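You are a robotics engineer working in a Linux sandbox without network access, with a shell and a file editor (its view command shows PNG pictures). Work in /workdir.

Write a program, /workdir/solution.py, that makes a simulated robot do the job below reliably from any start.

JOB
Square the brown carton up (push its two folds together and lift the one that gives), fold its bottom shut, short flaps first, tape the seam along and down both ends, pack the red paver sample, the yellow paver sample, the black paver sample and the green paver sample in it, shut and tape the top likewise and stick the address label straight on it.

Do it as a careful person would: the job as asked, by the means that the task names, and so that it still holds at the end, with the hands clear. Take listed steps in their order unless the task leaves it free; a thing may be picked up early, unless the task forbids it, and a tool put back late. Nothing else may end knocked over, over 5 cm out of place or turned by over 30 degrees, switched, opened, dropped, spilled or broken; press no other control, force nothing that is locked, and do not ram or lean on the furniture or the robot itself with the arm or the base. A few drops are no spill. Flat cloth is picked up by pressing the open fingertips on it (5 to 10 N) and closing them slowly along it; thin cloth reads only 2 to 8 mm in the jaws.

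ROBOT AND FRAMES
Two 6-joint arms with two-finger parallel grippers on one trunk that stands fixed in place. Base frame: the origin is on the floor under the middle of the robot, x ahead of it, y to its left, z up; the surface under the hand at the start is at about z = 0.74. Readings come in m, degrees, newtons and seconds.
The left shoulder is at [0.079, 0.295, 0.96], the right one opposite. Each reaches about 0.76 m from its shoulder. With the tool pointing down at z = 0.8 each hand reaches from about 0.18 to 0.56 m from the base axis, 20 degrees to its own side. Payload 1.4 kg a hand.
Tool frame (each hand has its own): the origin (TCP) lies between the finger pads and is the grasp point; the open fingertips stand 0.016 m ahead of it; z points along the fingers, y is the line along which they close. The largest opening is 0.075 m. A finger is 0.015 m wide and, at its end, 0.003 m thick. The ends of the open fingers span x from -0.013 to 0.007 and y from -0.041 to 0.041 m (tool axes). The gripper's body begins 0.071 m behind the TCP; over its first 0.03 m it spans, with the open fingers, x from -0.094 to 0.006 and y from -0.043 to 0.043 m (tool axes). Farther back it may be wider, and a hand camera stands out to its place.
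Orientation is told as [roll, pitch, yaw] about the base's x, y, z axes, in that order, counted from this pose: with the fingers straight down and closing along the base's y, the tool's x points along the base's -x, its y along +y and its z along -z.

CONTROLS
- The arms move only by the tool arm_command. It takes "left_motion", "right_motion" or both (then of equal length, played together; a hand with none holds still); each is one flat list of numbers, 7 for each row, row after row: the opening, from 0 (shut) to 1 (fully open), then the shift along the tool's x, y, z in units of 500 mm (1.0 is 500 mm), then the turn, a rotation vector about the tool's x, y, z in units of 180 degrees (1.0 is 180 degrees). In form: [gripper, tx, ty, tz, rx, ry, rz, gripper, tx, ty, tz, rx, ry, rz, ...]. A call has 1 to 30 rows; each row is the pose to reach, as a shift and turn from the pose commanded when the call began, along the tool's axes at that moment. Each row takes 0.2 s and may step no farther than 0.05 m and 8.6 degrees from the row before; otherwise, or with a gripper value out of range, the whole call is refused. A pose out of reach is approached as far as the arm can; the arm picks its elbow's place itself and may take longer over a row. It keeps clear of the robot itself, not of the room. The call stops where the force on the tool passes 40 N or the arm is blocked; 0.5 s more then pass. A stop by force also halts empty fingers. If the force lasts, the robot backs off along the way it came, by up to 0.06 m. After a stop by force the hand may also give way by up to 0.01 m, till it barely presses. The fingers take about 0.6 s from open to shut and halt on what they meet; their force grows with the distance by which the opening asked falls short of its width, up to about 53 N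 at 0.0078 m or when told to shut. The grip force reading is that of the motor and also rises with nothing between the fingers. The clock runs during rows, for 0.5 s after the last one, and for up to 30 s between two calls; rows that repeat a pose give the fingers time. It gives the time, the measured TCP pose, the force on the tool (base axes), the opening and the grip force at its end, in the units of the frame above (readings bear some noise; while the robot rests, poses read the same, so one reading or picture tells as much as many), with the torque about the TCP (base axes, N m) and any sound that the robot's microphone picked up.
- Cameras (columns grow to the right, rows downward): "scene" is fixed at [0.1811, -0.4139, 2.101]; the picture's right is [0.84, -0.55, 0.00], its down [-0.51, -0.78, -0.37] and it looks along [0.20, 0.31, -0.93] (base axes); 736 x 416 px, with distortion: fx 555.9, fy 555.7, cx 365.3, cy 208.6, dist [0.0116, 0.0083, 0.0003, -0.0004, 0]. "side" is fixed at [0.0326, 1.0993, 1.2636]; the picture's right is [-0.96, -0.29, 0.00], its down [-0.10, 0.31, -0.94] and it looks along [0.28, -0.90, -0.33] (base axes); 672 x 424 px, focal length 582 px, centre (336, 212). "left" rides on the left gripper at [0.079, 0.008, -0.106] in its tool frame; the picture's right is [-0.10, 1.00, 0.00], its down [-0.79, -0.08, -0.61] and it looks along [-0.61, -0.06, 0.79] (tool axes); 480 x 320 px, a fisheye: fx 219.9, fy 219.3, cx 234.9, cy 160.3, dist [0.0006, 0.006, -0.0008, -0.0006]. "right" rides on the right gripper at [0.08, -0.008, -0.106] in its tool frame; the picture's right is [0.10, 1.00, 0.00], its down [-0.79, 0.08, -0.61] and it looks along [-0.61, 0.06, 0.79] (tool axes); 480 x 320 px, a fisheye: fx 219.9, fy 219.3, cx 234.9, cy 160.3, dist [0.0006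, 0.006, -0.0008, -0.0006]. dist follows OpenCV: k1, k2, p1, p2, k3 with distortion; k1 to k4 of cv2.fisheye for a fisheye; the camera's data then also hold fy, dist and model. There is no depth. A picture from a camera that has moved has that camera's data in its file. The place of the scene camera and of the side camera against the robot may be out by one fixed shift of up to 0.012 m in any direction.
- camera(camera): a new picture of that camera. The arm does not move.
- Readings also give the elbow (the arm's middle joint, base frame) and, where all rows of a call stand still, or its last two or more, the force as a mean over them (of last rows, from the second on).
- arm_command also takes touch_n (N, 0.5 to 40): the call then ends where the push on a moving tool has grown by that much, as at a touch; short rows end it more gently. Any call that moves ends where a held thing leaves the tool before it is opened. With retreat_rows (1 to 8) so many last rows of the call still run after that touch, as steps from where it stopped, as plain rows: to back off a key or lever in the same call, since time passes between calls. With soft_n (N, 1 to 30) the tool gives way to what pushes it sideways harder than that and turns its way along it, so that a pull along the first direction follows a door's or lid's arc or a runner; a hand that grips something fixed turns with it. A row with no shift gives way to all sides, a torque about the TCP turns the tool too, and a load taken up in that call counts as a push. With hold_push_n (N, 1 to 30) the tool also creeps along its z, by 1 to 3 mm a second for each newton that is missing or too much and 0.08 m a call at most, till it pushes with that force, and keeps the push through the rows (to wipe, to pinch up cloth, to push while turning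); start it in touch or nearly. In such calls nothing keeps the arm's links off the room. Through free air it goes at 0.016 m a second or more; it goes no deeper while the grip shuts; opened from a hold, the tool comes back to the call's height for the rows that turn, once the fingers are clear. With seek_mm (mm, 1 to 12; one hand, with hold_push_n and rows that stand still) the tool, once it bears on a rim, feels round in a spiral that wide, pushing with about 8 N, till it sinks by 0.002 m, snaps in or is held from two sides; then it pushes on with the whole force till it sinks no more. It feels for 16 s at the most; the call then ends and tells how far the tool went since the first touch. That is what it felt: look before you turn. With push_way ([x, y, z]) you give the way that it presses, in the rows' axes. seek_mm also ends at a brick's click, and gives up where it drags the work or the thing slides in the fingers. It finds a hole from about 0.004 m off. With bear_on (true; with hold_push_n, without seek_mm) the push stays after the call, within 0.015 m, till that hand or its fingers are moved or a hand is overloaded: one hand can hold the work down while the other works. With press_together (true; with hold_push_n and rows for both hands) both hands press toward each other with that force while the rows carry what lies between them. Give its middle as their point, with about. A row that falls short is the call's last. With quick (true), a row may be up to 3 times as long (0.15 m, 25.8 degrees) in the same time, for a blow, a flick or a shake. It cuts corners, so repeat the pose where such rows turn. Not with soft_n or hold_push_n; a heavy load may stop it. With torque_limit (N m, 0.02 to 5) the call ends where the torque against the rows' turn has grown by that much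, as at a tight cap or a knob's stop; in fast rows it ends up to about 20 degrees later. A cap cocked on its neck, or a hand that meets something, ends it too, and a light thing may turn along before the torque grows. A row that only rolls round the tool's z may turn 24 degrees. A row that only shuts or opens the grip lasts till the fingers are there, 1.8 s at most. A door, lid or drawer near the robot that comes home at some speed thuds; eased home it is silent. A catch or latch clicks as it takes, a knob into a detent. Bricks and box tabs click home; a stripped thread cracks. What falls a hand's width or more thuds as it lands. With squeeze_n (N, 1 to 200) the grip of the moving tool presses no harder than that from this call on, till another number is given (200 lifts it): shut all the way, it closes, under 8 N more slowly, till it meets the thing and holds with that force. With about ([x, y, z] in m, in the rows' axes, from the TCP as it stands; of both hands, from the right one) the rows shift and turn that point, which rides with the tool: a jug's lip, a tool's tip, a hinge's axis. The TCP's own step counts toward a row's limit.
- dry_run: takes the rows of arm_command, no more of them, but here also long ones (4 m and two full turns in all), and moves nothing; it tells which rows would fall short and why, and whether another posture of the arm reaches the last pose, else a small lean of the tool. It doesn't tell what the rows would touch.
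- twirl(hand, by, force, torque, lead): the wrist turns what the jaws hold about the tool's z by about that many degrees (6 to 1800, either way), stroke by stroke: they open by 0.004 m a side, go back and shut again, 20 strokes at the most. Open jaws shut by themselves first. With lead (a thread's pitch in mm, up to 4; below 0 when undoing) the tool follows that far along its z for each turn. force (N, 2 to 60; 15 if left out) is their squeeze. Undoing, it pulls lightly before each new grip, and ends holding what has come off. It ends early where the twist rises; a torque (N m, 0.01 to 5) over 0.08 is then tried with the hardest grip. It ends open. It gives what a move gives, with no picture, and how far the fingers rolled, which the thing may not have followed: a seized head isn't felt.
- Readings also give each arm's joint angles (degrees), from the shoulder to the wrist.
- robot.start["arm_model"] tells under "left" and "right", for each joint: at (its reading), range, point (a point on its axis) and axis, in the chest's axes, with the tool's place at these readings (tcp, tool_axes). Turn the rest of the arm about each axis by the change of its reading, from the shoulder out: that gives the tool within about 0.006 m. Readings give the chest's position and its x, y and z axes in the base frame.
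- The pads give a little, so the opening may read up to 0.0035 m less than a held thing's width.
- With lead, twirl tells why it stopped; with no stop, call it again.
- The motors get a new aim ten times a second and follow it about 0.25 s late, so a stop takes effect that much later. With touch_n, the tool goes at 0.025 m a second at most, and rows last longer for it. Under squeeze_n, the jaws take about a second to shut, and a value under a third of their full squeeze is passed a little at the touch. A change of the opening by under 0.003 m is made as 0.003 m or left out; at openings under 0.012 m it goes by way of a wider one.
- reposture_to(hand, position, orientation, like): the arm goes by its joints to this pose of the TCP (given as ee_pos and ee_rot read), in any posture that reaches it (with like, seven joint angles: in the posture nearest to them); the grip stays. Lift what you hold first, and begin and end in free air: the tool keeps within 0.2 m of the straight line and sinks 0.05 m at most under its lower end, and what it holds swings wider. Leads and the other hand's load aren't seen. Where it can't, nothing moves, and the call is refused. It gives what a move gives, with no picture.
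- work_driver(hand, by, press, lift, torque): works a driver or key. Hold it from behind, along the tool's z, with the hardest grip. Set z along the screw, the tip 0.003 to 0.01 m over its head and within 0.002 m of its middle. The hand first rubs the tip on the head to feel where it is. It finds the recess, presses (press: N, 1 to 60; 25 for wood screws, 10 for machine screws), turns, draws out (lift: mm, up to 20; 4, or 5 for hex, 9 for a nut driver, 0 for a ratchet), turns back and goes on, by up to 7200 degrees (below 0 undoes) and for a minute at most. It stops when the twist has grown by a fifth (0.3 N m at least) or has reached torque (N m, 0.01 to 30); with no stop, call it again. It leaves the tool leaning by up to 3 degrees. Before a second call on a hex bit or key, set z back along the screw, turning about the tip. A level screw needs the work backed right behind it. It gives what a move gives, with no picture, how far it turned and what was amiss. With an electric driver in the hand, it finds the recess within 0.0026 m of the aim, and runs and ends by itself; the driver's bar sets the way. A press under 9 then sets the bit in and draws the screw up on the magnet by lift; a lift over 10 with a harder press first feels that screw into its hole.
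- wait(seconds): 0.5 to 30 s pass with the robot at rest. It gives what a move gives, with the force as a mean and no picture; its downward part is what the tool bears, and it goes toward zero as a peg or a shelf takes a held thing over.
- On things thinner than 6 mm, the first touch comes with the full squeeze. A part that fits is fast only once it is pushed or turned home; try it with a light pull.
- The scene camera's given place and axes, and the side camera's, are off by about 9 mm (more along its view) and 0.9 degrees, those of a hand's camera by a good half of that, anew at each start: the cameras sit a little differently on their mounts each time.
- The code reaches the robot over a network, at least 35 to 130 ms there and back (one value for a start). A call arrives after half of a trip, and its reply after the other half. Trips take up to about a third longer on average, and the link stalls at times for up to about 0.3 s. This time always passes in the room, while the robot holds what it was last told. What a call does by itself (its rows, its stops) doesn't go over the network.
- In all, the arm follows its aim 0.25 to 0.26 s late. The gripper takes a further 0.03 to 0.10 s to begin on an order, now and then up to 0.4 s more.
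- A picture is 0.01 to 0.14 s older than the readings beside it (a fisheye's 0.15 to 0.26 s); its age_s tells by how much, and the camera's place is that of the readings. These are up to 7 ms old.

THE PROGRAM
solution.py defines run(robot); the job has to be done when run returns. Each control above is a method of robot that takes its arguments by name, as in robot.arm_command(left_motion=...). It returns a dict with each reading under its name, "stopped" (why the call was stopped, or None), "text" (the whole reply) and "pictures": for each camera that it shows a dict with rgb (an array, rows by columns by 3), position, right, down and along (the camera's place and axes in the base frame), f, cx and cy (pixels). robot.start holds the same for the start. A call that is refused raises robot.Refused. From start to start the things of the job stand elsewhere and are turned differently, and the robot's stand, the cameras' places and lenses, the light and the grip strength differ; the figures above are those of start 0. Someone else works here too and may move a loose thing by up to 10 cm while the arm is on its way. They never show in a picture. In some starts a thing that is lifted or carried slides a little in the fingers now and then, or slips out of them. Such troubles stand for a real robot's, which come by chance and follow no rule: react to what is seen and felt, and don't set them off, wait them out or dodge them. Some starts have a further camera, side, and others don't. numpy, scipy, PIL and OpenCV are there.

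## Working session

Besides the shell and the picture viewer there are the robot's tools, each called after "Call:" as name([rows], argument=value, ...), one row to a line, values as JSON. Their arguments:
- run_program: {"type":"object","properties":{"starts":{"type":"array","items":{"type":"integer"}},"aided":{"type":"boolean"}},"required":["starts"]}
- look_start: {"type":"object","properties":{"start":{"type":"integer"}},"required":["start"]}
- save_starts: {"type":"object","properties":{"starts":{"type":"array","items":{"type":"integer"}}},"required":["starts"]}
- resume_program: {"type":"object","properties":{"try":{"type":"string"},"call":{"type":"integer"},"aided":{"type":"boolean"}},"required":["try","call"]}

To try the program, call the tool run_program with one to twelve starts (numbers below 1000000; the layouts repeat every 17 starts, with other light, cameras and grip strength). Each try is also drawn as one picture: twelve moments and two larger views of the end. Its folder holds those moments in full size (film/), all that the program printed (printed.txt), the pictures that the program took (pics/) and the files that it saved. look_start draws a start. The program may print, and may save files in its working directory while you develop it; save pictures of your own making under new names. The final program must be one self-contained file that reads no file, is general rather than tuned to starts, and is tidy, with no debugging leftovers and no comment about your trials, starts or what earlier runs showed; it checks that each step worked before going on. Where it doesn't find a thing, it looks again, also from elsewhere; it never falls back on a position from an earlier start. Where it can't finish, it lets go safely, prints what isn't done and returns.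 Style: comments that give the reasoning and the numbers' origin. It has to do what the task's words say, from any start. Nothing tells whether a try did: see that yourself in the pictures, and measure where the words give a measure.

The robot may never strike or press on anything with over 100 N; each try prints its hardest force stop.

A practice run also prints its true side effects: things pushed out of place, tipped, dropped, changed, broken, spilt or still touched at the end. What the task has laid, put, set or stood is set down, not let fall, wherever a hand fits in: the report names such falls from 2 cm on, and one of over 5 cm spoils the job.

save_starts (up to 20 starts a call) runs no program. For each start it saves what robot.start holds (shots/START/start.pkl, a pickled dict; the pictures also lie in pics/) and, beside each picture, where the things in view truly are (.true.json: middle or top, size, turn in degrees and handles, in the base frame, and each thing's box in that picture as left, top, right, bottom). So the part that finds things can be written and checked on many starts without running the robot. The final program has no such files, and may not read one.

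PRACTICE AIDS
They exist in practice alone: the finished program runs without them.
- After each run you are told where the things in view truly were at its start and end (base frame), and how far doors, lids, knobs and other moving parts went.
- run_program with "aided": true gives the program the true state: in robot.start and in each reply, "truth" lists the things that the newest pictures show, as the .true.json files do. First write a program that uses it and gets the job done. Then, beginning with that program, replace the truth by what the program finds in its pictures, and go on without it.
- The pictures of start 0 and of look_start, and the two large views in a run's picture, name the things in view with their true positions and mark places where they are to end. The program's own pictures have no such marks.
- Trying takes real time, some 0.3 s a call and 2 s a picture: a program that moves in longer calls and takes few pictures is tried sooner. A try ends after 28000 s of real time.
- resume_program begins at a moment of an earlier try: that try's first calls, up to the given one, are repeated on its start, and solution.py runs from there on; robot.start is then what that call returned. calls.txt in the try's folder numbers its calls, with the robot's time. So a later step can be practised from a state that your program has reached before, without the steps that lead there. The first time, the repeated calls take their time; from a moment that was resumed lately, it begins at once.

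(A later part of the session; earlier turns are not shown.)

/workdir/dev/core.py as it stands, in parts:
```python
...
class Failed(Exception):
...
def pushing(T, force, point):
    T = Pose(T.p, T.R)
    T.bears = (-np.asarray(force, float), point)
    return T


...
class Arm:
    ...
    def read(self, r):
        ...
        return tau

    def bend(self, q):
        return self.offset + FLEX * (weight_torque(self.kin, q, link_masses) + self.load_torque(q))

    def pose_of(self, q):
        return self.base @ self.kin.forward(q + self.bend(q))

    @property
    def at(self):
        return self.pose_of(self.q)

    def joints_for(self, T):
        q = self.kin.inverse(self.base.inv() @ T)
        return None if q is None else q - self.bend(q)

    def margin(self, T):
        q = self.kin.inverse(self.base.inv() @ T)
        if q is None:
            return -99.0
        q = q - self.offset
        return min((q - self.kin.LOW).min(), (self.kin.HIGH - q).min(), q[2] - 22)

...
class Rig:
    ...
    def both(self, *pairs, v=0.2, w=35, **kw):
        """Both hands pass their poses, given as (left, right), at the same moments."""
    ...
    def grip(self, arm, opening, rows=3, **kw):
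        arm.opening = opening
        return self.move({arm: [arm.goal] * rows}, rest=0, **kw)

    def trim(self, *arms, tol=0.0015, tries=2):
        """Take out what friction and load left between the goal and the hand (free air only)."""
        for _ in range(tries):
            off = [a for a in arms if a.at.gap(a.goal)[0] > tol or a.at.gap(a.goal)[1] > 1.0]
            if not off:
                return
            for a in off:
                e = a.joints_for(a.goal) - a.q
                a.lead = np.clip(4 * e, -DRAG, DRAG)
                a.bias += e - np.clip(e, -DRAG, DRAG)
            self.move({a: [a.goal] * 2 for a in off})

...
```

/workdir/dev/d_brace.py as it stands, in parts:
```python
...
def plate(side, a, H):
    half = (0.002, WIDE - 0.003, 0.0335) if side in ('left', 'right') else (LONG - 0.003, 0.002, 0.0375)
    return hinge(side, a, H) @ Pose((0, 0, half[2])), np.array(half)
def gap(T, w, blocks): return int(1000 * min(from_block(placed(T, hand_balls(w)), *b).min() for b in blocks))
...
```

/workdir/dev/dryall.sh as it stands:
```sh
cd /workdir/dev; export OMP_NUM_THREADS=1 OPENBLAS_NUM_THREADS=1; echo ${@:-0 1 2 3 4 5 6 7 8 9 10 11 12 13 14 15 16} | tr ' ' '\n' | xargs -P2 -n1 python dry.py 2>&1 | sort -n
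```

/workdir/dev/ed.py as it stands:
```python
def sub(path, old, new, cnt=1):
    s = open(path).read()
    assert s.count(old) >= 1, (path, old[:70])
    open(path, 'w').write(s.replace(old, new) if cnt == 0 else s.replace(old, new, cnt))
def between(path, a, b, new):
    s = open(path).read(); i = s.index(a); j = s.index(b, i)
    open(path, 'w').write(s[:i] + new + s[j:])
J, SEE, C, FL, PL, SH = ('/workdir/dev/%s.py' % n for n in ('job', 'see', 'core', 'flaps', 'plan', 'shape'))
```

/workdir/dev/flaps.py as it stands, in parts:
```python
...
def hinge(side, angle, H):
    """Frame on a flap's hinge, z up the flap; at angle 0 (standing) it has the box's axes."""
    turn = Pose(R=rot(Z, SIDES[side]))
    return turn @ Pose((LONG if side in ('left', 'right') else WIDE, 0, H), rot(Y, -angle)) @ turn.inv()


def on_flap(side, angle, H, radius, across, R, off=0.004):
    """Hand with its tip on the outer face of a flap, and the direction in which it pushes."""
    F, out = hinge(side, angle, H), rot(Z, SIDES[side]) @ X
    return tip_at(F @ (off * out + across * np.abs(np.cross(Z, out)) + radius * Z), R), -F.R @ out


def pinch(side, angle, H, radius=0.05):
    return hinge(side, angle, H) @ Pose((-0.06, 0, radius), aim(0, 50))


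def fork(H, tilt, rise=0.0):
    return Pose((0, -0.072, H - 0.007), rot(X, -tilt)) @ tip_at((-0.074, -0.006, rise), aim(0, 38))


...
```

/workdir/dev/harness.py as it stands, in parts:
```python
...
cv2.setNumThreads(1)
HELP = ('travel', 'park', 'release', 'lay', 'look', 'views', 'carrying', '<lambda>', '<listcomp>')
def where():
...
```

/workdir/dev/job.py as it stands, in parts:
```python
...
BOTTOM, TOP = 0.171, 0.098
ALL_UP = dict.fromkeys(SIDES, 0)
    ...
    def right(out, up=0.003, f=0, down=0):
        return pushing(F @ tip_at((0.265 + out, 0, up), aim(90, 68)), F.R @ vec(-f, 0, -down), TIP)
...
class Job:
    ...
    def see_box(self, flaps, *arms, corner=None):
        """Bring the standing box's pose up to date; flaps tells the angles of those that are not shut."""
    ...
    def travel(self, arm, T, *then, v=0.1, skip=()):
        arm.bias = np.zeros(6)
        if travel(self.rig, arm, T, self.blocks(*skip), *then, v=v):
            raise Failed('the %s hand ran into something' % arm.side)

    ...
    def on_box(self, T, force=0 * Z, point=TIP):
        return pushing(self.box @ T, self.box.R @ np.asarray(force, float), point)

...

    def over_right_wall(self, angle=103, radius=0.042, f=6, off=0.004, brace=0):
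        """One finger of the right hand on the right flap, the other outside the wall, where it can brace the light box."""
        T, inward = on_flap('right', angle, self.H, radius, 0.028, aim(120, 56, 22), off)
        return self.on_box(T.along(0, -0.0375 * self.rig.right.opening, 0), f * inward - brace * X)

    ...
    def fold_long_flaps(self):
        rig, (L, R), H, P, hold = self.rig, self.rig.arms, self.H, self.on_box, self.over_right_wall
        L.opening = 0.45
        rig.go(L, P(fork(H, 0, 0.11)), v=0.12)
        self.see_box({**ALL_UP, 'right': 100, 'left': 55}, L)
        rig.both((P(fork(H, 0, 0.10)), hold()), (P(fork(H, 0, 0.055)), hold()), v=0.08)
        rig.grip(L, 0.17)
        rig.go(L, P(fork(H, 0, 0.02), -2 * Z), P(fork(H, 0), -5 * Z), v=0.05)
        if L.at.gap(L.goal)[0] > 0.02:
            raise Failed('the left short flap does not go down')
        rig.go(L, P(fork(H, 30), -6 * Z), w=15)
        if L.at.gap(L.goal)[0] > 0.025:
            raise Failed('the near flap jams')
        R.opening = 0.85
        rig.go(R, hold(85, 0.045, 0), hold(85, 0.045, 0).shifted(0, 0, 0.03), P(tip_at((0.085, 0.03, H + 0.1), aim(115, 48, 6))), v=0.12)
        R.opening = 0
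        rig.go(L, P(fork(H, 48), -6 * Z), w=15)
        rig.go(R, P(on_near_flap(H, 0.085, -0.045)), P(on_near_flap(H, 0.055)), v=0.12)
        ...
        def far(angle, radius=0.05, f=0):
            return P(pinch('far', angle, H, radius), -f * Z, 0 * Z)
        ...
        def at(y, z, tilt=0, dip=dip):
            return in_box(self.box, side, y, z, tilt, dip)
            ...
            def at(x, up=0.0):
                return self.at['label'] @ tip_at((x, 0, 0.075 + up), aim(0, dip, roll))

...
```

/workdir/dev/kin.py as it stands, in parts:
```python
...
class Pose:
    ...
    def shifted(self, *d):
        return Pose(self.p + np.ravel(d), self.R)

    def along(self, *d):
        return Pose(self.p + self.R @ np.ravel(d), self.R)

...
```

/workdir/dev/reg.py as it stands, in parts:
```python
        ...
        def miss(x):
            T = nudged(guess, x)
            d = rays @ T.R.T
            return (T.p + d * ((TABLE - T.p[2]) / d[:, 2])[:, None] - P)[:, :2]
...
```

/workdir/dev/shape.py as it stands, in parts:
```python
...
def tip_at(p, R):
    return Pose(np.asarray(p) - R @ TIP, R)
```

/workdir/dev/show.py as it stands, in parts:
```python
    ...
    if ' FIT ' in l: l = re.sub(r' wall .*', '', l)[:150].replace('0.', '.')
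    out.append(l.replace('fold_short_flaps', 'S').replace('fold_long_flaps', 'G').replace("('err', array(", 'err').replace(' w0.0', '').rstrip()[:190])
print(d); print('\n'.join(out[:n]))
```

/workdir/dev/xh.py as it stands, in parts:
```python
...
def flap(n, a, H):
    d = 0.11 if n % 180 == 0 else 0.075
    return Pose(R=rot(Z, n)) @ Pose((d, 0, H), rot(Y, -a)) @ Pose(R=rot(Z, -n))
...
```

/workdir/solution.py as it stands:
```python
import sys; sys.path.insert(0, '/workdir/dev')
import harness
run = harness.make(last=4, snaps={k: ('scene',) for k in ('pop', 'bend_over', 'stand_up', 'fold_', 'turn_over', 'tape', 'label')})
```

```bash
cd /workdir; python dev/show.py "" S:605
```

```text
/workdir/runs/065_start40
[137|0] resumed /workdir/runs/062_start40/ck_04.key 9.999999999998899e-05
[137|0] === STEP 4 fold the bottom shut short
[139|0] FIT see_box:153 guess (.432 -.087 -48) got (.432 -.078 -47) [-6. 69.] share .98 true (.439 -.079 -47) ([.367, -.107, .864], -47.0, 9
[140|204] S:589 l e[3 -2 -5] F[-2 0 0] w44.7 | .439 -.079 -47 lw68 Kbf-6
[142|205] S:590 l e[3 -1 -5] F[-1 1 1] w2.6 | .436 -.079 -46 lw69 Kbf-6
[144|211] S:594 r e[-2 3 -9] F[2 1 0] | .437 -.079 -46 lw69 Kbf-6
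[146|212] S:595 r e[0 1 -2] F[2 2 0] | .437 -.078 -46 lw69 Kbf-6
[148|213] S:595 r e[-3 0 -2] F[2 1 -2] | .437 -.078 -46 lw69 Kbf-6
[150|217] S:596 r e[4 -4 6] F[3 1 7] | .424 -.055 -46 lw88 rbf62 Kbf-6
[152|218] S:598 r e[-3 0 9] F[1 0 0] | .425 -.055 -46 lw88 rbf30 Kbf-6
[154|221] S:600 r e[-4 -1 -7] F[0 -2 -3] w70.8 | .425 -.056 -46 lw87 rbf31 Kbf-6
[156|223] S:601 r e[-1 -4 -1] F[-3 -1 3] w71.1 | .424 -.056 -46 lw87 rbf100 Kbf-6
[158|225] S:602 l e[3 0 -5] F[0 -1 1] w22.6 r e[-2 -3 -1] F[-2 -1 3] w71.1 | .424 -.056 -46 lw87 rbf100 Kbf-6
[160|226] S:603 l e[5 0 -9] F[-3 0 -3] w22.6 r e[-1 -3 -1] F[-3 -2 3] w71.1 | .424 -.056 -46 lw87 rbf100 Kbf-6
[162|231] S:605 l e[3 -3 -5] F[0 0 1] r e[-1 -3 -1] F[-3 -1 3] w70.8 | .424 -.057 -46 lw87 rbf101 Kbf-6
[164|231] FIT see_box:153 guess (.417 -.055 -47) got (.416 -.056 -47) [-7. 9.] share .97 true (.424 -.057 -46) ([.367, -.107, .864], -46.0,
[165|232] S:608 l e[3 0 -6] F[1 1 0] r e[7 -1 -9] F[1 -1 1] w47.0 | .430 -.062 -46 lw88 rbf114 Kbf-6
[167|234] S:609 l e[3 -1 -3] F[2 1 0] r e[7 -2 -9] F[0 1 1] w47.0 | .430 -.062 -46 lw88 rbf114 Kbf-6
[169|235] S:609 l e[3 -1 0] F[1 1 0] r e[7 -2 -9] F[0 0 2] w47.0 | .430 -.062 -46 lw88 rbf114 Kbf-6
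[171|237] S:611 l e[4 0 3] F[1 1 1] r e[7 -2 -9] F[0 0 2] w47.0 | .430 -.062 -46 lw88 rbf114 Kbf-6
[173|238] S:611 l e[4 -1 4] F[-4 0 -2] r e[6 -2 -9] F[3 4 3] w47.3 | .430 -.062 -46 lw88 rbf113 lbf6 Kbf-6
[175|239] S:611 l e[5 -1 4] F[-4 0 1] r e[4 -2 -9] F[7 4 4] w47.3 | .430 -.062 -46 lw88 rbf113 lbf15 Kbf-6
[177|240] S:611 l e[1 0 -1] F[-6 0 0] r e[4 -2 -9] F[5 3 2] w47.6 | .430 -.062 -46 lw88 rbf113 lbf21 Kbf-6
[179|242] S:611 l e[-2 0 -1] F[-5 1 2] r e[5 -2 -9] F[6 4 4] w47.6 | .430 -.062 -46 lw88 rbf113 lbf26 Kbf-6
[181|243] S:611 l e[2 -1 3] F[-4 1 3] r e[6 -2 -9] F[1 -1 1] w47.6 | .430 -.062 -46 lw88 rbf113 lbf45 Kbf-6
[183|244] S:611 l e[5 0 7] F[-2 -1 4] r e[6 -2 -9] F[3 3 2] w47.6 | .430 -.062 -46 lw88 rbf113 lbf57 Kbf-6
[185|246] S:611 l e[9 -1 8] F[1 0 5] r e[7 -2 -9] F[2 4 3] w47.3 | .430 -.062 -46 lw88 rbf113 lbf75 Kbf-6
[187|247] S:611 l e[1 -2 -1] F[1 0 3] r e[7 -3 -9] F[2 3 3] w47.3 | .429 -.062 -46 lw88 rbf113 lbf104 Kbf-6
[189|250] S:612 l e[2 -1 0] F[0 -1 -1] r e[7 -3 -9] F[2 4 4] w47.0 | .429 -.062 -46 lw88 rbf113 lbf53 Kbf-6 | .429 -.062 -46 lw88 rbf113 lbf53 Kbf-6
[193|251] checkpoint 05 call 193 real 204
[193|251] end real 204
```

```bash
cd /workdir/dev; python - <<'EOF'
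from ed import *
between(J, "    def over_right_wall(", "        if L.at.gap(L.goal)[0] > 0.02:\n            raise Failed('the left short flap does not go down')", '''    def over_right_wall(self, angle=103, radius=0.042, f=6, off=0.004):
        """One finger of the right hand on the right flap, the other outside the wall, where it can brace the light box."""
        T, inward = on_flap('right', angle, self.H, radius, 0.028, aim(120, 56, 22), off)
        return self.on_box(T.along(0, -0.0375 * self.rig.right.opening, 0), f * inward)

    def pinch_flap(self, side, look):
        """The left hand takes a standing long flap near its left end; look() brings the box's pose up to date."""
        rig, L = self.rig, self.rig.left
        for _ in range(3):
            look()
            L.opening = 0.7
            self.travel(L, self.on_box(pinch(side, 0, self.H, 0.11)), self.on_box(pinch(side, 0, self.H)), skip=('box',))
            rig.grip(L, 0)
            if L.width > 0.0015:
                return
            rig.grip(L, 0.7)
            rig.go(L, self.on_box(pinch(side, 0, self.H, 0.12)))
        raise Failed('the left hand misses the %s flap' % side)

    def fold_right_flap(self):
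        """The left hand holds the near flap. The right flap, going in between the long ones, squares the tube."""
        rig, (L, R), H, F, hold = self.rig, self.rig.arms, self.H, self.at_flap, self.over_right_wall

        def look():
            corner = np.radians(self.see_box({**ALL_UP, 'far': -5 * (H == BOTTOM)}, L, corner=self.corner if H == BOTTOM else 88))
            self.box = self.box.along(-WIDE * np.cos(corner), WIDE * (1 - np.sin(corner)), 0)
        L.opening = 0.7
        self.travel(L, self.on_box(pinch('near', 0, H, 0.12)))
        self.pinch_flap('near', look)
        # Pushed close to the near wall, the flap bends before the tube shears too far.
        push, R.opening = aim(120, 60, 25), 0
        for more in (0, 1, 2):
            self.travel(R, F('right', 0, 0.056, -0.054, push, off=0.04), F('right', 0, 0.056, -0.054, push, off=0.022), v=0.06)
            rig.trim(R)
            way = ((0, 0.056, -0.056, 0), (10, 0.056, -0.056, 2.5), (20, 0.056, -0.054, 5 + more), (35, 0.055, -0.048, 4.5 + more))
            rig.go(R, *[F('right', a, r, y, push, f) for a, r, y, f in way], v=0.04)
            if R.miss < 0.02:
                rig.go(R, F('right', 55, 0.052, -0.04, push, 3.5 + more), F('right', 72, 0.052, -0.036, push, 3.5 + more), v=0.05)
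            bent = R.miss < 0.02
            rig.go(R, F('right', 45, 0.055, -0.04, push), F('right', 20 * bent, 0.06, -0.04, push, off=0.018), v=0.1)
            if bent:
                break
        else:
            raise Failed('the right short flap does not bend')
        R.opening = 0.95
        rig.go(R, hold(20, 0.06, 0, 0.02), hold(30, 0.054, 0, 0.012), v=0.1)
        for more in (0, 1, 2):
            rig.go(R, hold(40, 0.05, 1), hold(60, 0.048, 3 + more), hold(80, 0.045, 4 + more), hold(), v=0.06)
            if R.at.p[2] - R.goal.p[2] < 0.008:
                break
            rig.go(R, hold(60, 0.05, 0), v=0.06)
        else:
            raise Failed('the right short flap jams')
        R.opening = 0.62
        rig.go(R, hold(f=5.5))
        rig.grip(L, 0.3)
        rig.go(L, self.on_box(pinch('near', 0, H, 0.11)), v=0.12)

    def fold_left_flap(self):
        """Crease the left flap against the right hand's brace, in line with it lest the box turn; it springs half way back."""
        rig, (L, R), F = self.rig, self.rig.arms, self.at_flap
        push, held, L.opening = aim(-14, 54, 80), R.goal, 0
        rig.go(L, F('left', 0, 0.11, 0.02, push, off=0.035), v=0.12)
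        for more in (0, 1, 2):
            self.see_box({**ALL_UP, 'right': 105})
            rig.go(L, F('left', 0, 0.057, 0.03, push, off=0.03), F('left', 0, 0.057, 0.03, push, off=0.018), v=0.1)
            rig.trim(L)
            for a, r, f in ((10, 0.057, 2.5), (22, 0.057, 5), (36, 0.056, 5), (55, 0.052, 4), (80, 0.046, 4.5), (107, 0.042, 6)):
                brace = (f + more) * max(np.cos(np.radians(a)), 0) * self.box.R[:, 0]
                rig.both((F('left', a, r, 0.03, push, f + more), pushing(held, -held.bears[0] - brace, TIP)), v=0.04)
                if L.miss > 0.02:
                    break
            else:
                rig.go(L, *[F('left', a, 0.045, 0.03, push) for a in (80, 55)], F('left', 50, 0.045, 0.03, push).shifted(0, 0, 0.07), v=0.1)
                return
            rig.both((F('left', 0, 0.06, 0.03, push, off=0.035), held), v=0.08)
        raise Failed('the left short flap does not bend')

    def fold_short_flaps(self):
        self.fold_right_flap()
        self.fold_left_flap()

    def fold_long_flaps(self):
        rig, (L, R), H, P, hold = self.rig, self.rig.arms, self.H, self.on_box, self.over_right_wall
        L.opening = 0.45
        rig.go(L, P(fork(H, 0, 0.11)), v=0.12)
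        self.see_box({**ALL_UP, 'right': 105, 'left': 55}, L)
        rig.go(L, P(fork(H, 0, 0.10)), P(fork(H, 0, 0.055)), v=0.08)
        rig.grip(L, 0.17)
        rig.go(L, P(fork(H, 0, 0.02), -2 * Z), P(fork(H, 0), -5 * Z), v=0.05)
''')
sub(J, "L.at.gap(L.goal)[0]", "L.miss", 0)
sub(C, "    def joints_for(self, T):", "    @property\n    def miss(self):\n        return self.at.gap(self.goal)[0]\n\n    def joints_for(self, T):")
sub(C, "a.at.gap(a.goal)[0] > tol", "a.miss > tol")
sub('harness.py', "HELP = (", "HELP = ('look', ")
sub('show.py', ".replace('fold_short_flaps', 'S')", ".replace('fold_right_flap', 'SR').replace('fold_left_flap', 'SL')")
EOF
bash dryall.sh 6; cd ..; sed -i 's/last=4/last=99/' solution.py
```

```text
6 (0.43 -0.08 -52) (0.47 -0.15 -80) (0.54 -0.54 40) t 656 cpu 19 puts 4 nudges 0 slides 5 fold_right_flap:624r=4 tape:750fix=8 
```

Call:
resume_program(try="062_start40", call=137, aided=true)

```text
start 40: the program ran to its end; ended at 301 s after 99 calls; force stops 0; side effects: sample carton back bottom is still touched; sample carton front bottom is still touched; picture: runs/066_start40/film.png
truly, at the start (base frame, m): brown carton middle [0.504, -0.159, 0.742], turned -110.0 degrees; paver sample middle [0.539, 0.232, 0.757], turned 59.0 degrees; brown carton inside top [0.464, -0.144, 0.818], turned -110.0 degrees; paver sample middle [0.411, 0.155, 0.757], turned -96.0 degrees; paver sample middle [0.396, 0.244, 0.757], turned 97.0 degrees; paver sample middle [0.548, 0.123, 0.757], turned 46.0 degrees; address label middle [0.693, 0.14, 0.815], turned -77.0 degrees; brown carton left bottom flap middle [0.439, -0.097, 0.748], turned to 0.0 degrees (shut 90.0, open 0.0); brown carton front bottom flap middle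 [0.423, -0.129, 0.742], turned to 0.0 degrees (shut 90.0, open 0.0); brown carton back bottom flap middle [0.371, -0.27, 0.751], turned to 0.0 degrees (shut 90.0, open 0.0); brown carton right bottom flap middle [0.362, -0.304, 0.744], turned to -0.0 degrees (shut 90.0, open 0.0); brown carton left wall middle [0.516, -0.126, 0.748], turned to 2.0 degrees (shut 90.0, open 0.0); brown carton back wall middle [0.452, -0.3, 0.751], turned to 178.0 degrees (shut 90.0, open 0.0); label feeder middle [0.718, 0.146, 0.777], turned -77.0 degrees; brown carton left top flap middle [0.593, -0.155, 0.748], turned to 0.0 degrees (shut 90.0, open 0.0); brown carton front top flap middle [0.585, -0.189, 0.742], turned to 0.0 degrees (shut 90.0, open 0.0)
truly, at the end (base frame, m): brown carton middle [0.4, -0.064, 0.863], turned -42.0 degrees; paver sample middle [0.539, 0.232, 0.757], turned 59.0 degrees; brown carton inside top [0.445, -0.015, 0.92], turned -42.0 degrees; paver sample middle [0.413, 0.161, 0.757], turned -89.0 degrees; paver sample middle [0.396, 0.244, 0.757], turned 97.0 degrees; paver sample middle [0.548, 0.123, 0.757], turned 46.0 degrees; address label middle [0.693, 0.14, 0.815], turned -77.0 degrees; brown carton back bottom flap middle [0.479, 0.023, 0.973], turned to 24.7 degrees (shut 90.0, open 0.0); brown carton left bottom flap middle [0.389, 0.034, 0.927], turned to 83.0 degrees (shut 90.0, open 0.0); brown carton front bottom flap middle [0.396, -0.069, 0.948], turned to 17.7 degrees (shut 90.0, open 0.0); brown carton back wall middle [0.502, 0.047, 0.895], turned to 90.0 degrees (shut 90.0, open 0.0); brown carton left wall middle [0.368, 0.067, 0.879], turned to 89.9 degrees (shut 90.0, open 0.0); brown carton front top flap middle [0.406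, -0.058, 0.777], turned to -16.2 degrees (shut 90.0, open 0.0); brown carton right bottom flap middle [0.498, -0.066, 0.927], turned to 82.9 degrees (shut 90.0, open 0.0); brown carton right wall middle [0.534, -0.083, 0.879], turned to 89.9 degrees (shut 90.0, open 0.0); brown carton left top flap middle [0.381, 0.08, 0.798], turned to 1.0 degrees (shut 90.0, open 0.0)
truly, parts that move: brown carton left bottom flap turns from 90 (shut) to 0 (open) degrees: 0 at the start, 0 to 111.5 on the way, 83 at the end; brown carton front bottom flap turns from 90 (shut) to 0 (open) degrees: 0 at the start, -0.9 to 51.7 on the way, 17.7 at the end; brown carton back bottom flap turns from 90 (shut) to 0 (open) degrees: 0 at the start, -5.8 to 24.7 on the way, 24.7 at the end; brown carton right bottom flap turns from 90 (shut) to 0 (open) degrees: -0 at the start, -0 to 115.7 on the way, 82.9 at the end; brown carton left wall turns from 90 (shut) to 0 (open) degrees: 2 at the start, 2 to 92 on the way, 89.9 at the end; brown carton back wall turns from 90 (shut) to 0 (open) degrees: 178 at the start, 88 to 178 on the way, 90 at the end; brown carton left top flap turns from 90 (shut) to 0 (open) degrees: 0 at the start, 0 to 1 on the way, 1 at the end; brown carton front top flap turns from 90 (shut) to 0 (open) degrees: 0 at the start, -16.2 to 1.5 on the way, -16.2 at the end
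FAILED 5 fold the bottom shut long ['fold_long_flaps:697'] Failed('the far flap jams')
```

```bash
cd /workdir; python dev/show.py "" "STEP 4"
```

```text
/workdir/runs/066_start40
[137|0] === STEP 4 fold the bottom shut short
[138|203] SR:606 l e[2 -3 -5] F[-5 1 -2] w52.8 | .439 -.079 -47 lw68 Kbf-6
[141|203] FIT see_box:153 guess (.432 -.087 -48) got (.433 -.076 -48) [-4. 7.] share .98 true (.439 -.079 -47) ([.367, -.107, .864], -47.0,
[142|205] pinch_flap:590 l e[2 -2 -6] F[-3 0 -2] w52.8
[143|206] pinch_flap:591 l e[2 -2 -6] F[-2 0 1] w2.6
[144|212] SR:611 r e[-4 2 -9] F[1 2 0] | .437 -.080 -48 lw69 Kbf-6
[146|213] SR:612 r e[-3 -2 -6] F[3 1 0] | .437 -.080 -48 lw69 Kbf-6
[148|215] SR:612 r e[-1 3 -3] F[4 4 1] | .437 -.080 -48 lw69 Kbf-6
[150|218] SR:614 r e[1 -4 -3] F[4 1 2] | .421 -.054 -47 lw92 rbf33 Kbf-6
[152|220] SR:616 r e[2 -4 0] F[1 0 3] | .423 -.053 -47 lw91 rbf68 Kbf-6
[154|221] SR:618 r e[-4 0 7] F[-2 -1 -1] | .423 -.053 -47 lw91 rbf33 Kbf-6
[156|224] SR:624 r e[-5 0 -11] F[5 9 2] w70.8 | .423 -.054 -47 lw90 rbf33 Kbf-6
[158|226] SR:626 r e[0 -4 -3] F[-2 -1 4] w71.1 | .423 -.054 -47 lw90 rbf105 Kbf-6
[160|227] SR:633 r e[4 -3 -10] F[1 4 3] w46.1 | .426 -.058 -47 lw87 rbf116 Kbf-6
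[162|229] SR:634 l e[2 -1 -6] F[-1 1 -1] w22.6 r e[4 -3 -10] F[2 4 3] w46.1 | .426 -.058 -47 lw87 rbf116 Kbf-6
[164|230] SR:635 l e[4 -1 -10] F[-2 1 -3] w22.6 r e[4 -3 -10] F[2 4 3] w46.1 | .426 -.058 -47 lw87 rbf116 Kbf-6
[166|234] SL:641 l e[3 -3 -7] F[2 0 1] r e[4 -4 -11] F[2 3 3] w46.1 | .426 -.058 -47 lw87 rbf116 Kbf-6
[168|234] FIT see_box:153 guess (.419 -.054 -48) got (.419 -.059 -48) [-7. 9.] share .98 true (.426 -.058 -47) ([.367, -.107, .864], -47.0,
[169|236] SL:644 l e[4 -3 -7] F[-1 0 -3] r e[4 -4 -11] F[2 3 4] w46.1 | .426 -.058 -47 lw87 rbf116 Kbf-6
[171|238] SL:645 l e[2 -2 -3] F[0 -1 -1] r e[4 -4 -11] F[2 3 4] w46.1 | .426 -.058 -47 lw87 rbf116 Kbf-6
[173|239] SL:645 l e[4 -1 1] F[0 0 -1] r e[4 -4 -11] F[2 4 3] w46.1 | .426 -.058 -47 lw87 rbf116 Kbf-6
[175|241] SL:648 l e[1 3 2] F[-5 -1 -1] r e[2 -3 -11] F[3 3 4] w46.4 | .427 -.057 -48 lw88 rbf116 lbf11 Kbf-6
[177|242] SL:648 l e[1 3 1] F[-5 0 1] r e[1 -3 -10] F[7 6 4] w46.4 | .427 -.056 -48 lw88 rbf115 lbf23 Kbf-6
[179|244] SL:648 l e[1 2 0] F[-5 1 1] r e[1 -3 -10] F[4 1 3] w46.4 | .427 -.056 -48 lw88 rbf115 lbf36 Kbf-6
[181|245] SL:648 l e[3 2 3] F[-5 -1 1] r e[1 -3 -10] F[3 1 2] w46.7 | .427 -.056 -48 lw88 rbf115 lbf52 Kbf-6
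[183|247] SL:648 l e[7 1 6] F[-1 0 4] r e[2 -3 -11] F[4 6 5] w46.7 | .427 -.056 -48 lw88 rbf115 lbf72 Kbf-6
[185|249] SL:648 l e[-4 0 -7] F[1 -1 2] r e[3 -4 -11] F[-1 -1 1] w46.4 | .427 -.056 -49 lw89 rbf115 lbf112 Kbf-6
[187|251] SL:652 l e[4 1 0] F[3 0 1] r e[3 -4 -11] F[3 4 3] w46.4 | .427 -.056 -49 lw89 rbf116 lbf57 Kbf-6 | .427 -.056 -49 lw89 rbf116 lbf57 Kbf-6
[191|253] checkpoint 05 call 191 real 209
[191|253] === STEP 5 fold the bottom shut long
[192|256] G:664 l e[5 3 0] F[1 0 -1] w33.9 r e[3 -4 -11] F[4 5 3] w46.4 | .427 -.056 -49 lw89 rbf116 lbf57 Kbf-6
[195|256] FIT see_box:153 guess (.419 -.059 -48) got (.421 -.057 -49) [-6. 9.] share .99 true (.427 -.056 -49) ([.368, -.106, .864], -48.0,
[196|259] G:666 l e[3 -1 3] F[0 -1 0] w33.9 r e[3 -5 -11] F[1 5 4] w46.4 | .427 -.056 -49 lw89 rbf116 lbf57 Kbf-6
[198|260] G:667 l e[3 -1 3] F[-1 0 0] w13.0 r e[3 -4 -11] F[3 5 3] w46.4 | .427 -.056 -49 lw89 rbf116 lbf57 Kbf-6
[200|262] G:668 l e[3 -2 6] F[-4 0 7] w13.0 r e[3 -4 -11] F[2 3 4] w46.4 | .427 -.057 -48 lw89 rbf116 lbf100 Kbf-6
[202|266] G:671 l e[3 0 3] F[-1 -1 7] w13.0 r e[3 -4 -11] F[2 4 3] w46.1 | .427 -.056 -49 lw90 rbf116 lbf103 fbf22 Kbf-6
[204|268] G:675 l e[3 1 3] F[-2 -2 6] w12.8 r e[-2 1 1] F[-3 -4 -3] w64.1 | .427 -.056 -49 lw89 rbf81 lbf103 fbf22 Kbf-6
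[207|272] G:677 l e[3 3 3] F[5 -1 5] w12.8 | .429 -.056 -48 lw88 rbf84 lbf105 fbf42 Kbf-6
[213|280] G:678 l e[3 3 3] F[4 -1 5] w12.8 r e[1 0 6] F[0 -1 -1] | .429 -.056 -48 lw88 rbf84 lbf105 fbf42 Kbf-6
[215|282] G:679 l e[2 4 2] F[5 0 4] w12.2 r e[0 -1 3] F[-1 2 6] | .430 -.055 -48 lw88 rbf86 lbf105 fbf52 Kbf-6
[217|283] G:680 l e[2 3 4] F[4 1 5] w18.6 r e[0 -1 3] F[1 1 6] | .430 -.055 -48 lw88 rbf86 lbf105 fbf51 Kbf-6
[219|286] G:681 l e[-1 1 3] F[1 0 -2] w18.3 r e[-2 -12 -7] F[-1 0 2] | .429 -.011 -52 lw87 rbf78 lbf88 fbf26 Kbf-6
[221|288] G:682 r e[-6 -37 -32] F[-1 -4 3] | .430 -.011 -52 lw87 rbf79 lbf88 fbf27 Kbf-6
[223|291] G:689 l e[-5 2 9] F[-4 -1 -2] w52.5 r e[-6 -38 -32] F[-1 -4 3] | .430 -.010 -52 lw87 rbf79 lbf88 fbf27 Kbf-6
[226|291] FIT see_box:153 guess (.421 -.057 -49) got (.426 -.008 -53) [-5. 9.] share .97 true (.430 -.010 -52) ([.368, -.055, .864], -52.0,
[227|293] G:691 l e[-1 1 8] F[0 0 -1] w52.5 r e[-4 -38 -33] F[-2 -4 4] | .430 -.010 -52 lw87 rbf79 lbf88 fbf28 Kbf-6
[229|295] G:692 l e[-1 1 8] F[1 -1 0] w2.6 r e[-5 -45 -38] F[-1 -2 2] | .432 -.007 -53 lw87 rbf79 lbf88 fbf27
[231|300] G:695 l e[8 3 57] F[-10 -2 21] w23.8 r e[3 -55 -40] F[2 -3 3] | .451 -.009 -42 lw90 rbf83 lbf83 fbf18 Kbf24 ftf-16 | .451 -.008 -42 lw90 rbf83 lbf83 fbf18 Kbf25 ftf-16
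[236|300] end real 387
```

```bash
cd /workdir/dev; cat > d_fork.py <<'EOF'
exec(open('d_brace.py').read().split('for az, dip, roll in')[0])
H = BOTTOM
rim = (Pose((-LONG + 0.03, 0, H - 0.01)), vec(0.032, WIDE, 0.0115))
for dip in (38, 45):
  for r in (0.022, 0.028, 0.035):
    for a in (60, 65, 70):
        T = hinge('near', a, H) @ tip_at((-0.074, 0, r), aim(0, dip))
        print(dip, r, a, 'far', gap(T, 0.003, [plate('far', 0, H)]), 'rim', gap(T, 0.003, [rim]), gap(T, 0.013, [rim]), [int(min(L.margin(B @ T.shifted(dx, 0, 0)) for dx in (0, -0.05))) for B in boxes])
T = fork(H, 48); print('fork', gap(T, 0.013, [plate('far', 0, H)]), gap(T, 0.013, [rim]))
EOF
python d_fork.py
```

```text
38 0.022 60 far -3 rim 3 -1 [25, 29, 30, 34]
38 0.022 65 far -6 rim 1 -3 [23, 28, 29, 33]
38 0.022 70 far -8 rim 0 -5 [22, 27, 28, 32]
38 0.028 60 far -8 rim 6 1 [25, 29, 31, 35]
38 0.028 65 far -11 rim 3 0 [24, 28, 30, 34]
38 0.028 70 far -14 rim 1 -3 [23, 27, 29, 33]
38 0.035 60 far -14 rim 9 5 [26, 30, 32, 35]
38 0.035 65 far -15 rim 6 2 [25, 29, 31, 34]
38 0.035 70 far -12 rim 3 -1 [24, 28, 30, 34]
45 0.022 60 far -5 rim 3 -1 [32, 33, 35, 36]
45 0.022 65 far -9 rim 1 -3 [30, 29, 31, 33]
45 0.022 70 far -11 rim -2 -5 [29, 25, 28, 30]
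45 0.028 60 far -10 rim 6 1 [32, 32, 34, 36]
45 0.028 65 far -14 rim 3 0 [31, 28, 30, 32]
45 0.028 70 far -16 rim 0 -3 [30, 25, 27, 29]
45 0.035 60 far -16 rim 9 5 [33, 31, 33, 35]
45 0.035 65 far -13 rim 6 2 [32, 27, 29, 31]
45 0.035 70 far -13 rim 1 -1 [29, 24, 26, 28]
fork 25 -11
```

```bash
cd /workdir; ls; wc -l dev/*.py; cat solution.py
```

```text
dev
pics
runs
shots
solution.py
start0
v
    11 dev/an_base.py
    23 dev/an_c.py
    13 dev/an_cal2.py
    30 dev/an_col.py
    12 dev/an_f.py
    10 dev/an_flap.py
    36 dev/an_g.py
    20 dev/an_gun.py
    47 dev/an_j.py
    43 dev/an_k.py
    16 dev/an_kp.py
    32 dev/an_lay.py
    12 dev/an_lay2.py
    30 dev/an_m.py
     7 dev/an_m2.py
    11 dev/an_o.py
    10 dev/an_ortho.py
    23 dev/an_p.py
    15 dev/an_r.py
    13 dev/an_tab.py
    16 dev/an_tape.py
    10 dev/an_tape2.py
    22 dev/an_turn.py
    17 dev/an_turn2.py
    20 dev/an_turn3.py
    25 dev/an_x.py
    32 dev/calib.py
     3 dev/calposes.py
    81 dev/cam.py
   356 dev/core.py
    23 dev/d_brace.py
     9 dev/d_fork.py
    88 dev/dbg.py
    44 dev/design.py
    77 dev/dry.py
     8 dev/ed.py
    47 dev/fake.py
    32 dev/flaps.py
    82 dev/harness.py
   872 dev/job.py
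   680 dev/job_v0.py
   740 dev/job_v1.py
   153 dev/kin.py
    21 dev/lay_draw.py
    86 dev/lib0.py
    20 dev/mont.py
    82 dev/plan.py
    43 dev/rec.py
   111 dev/reg.py
    28 dev/s2.py
    18 dev/s3.py
     9 dev/s4.py
    24 dev/s5.py
    28 dev/s6.py
     8 dev/s7.py
     9 dev/s8.py
    33 dev/search.py
   186 dev/see.py
   181 dev/see_v1.py
    47 dev/shape.py
    19 dev/show.py
    29 dev/t_see.py
    48 dev/t_top.py
    32 dev/x_stand.py
    29 dev/xh.py
  4942 total
import sys; sys.path.insert(0, '/workdir/dev')
import harness
run = harness.make(last=99, snaps={k: ('scene',) for k in ('pop', 'bend_over', 'stand_up', 'fold_', 'turn_over', 'tape', 'label')})
```

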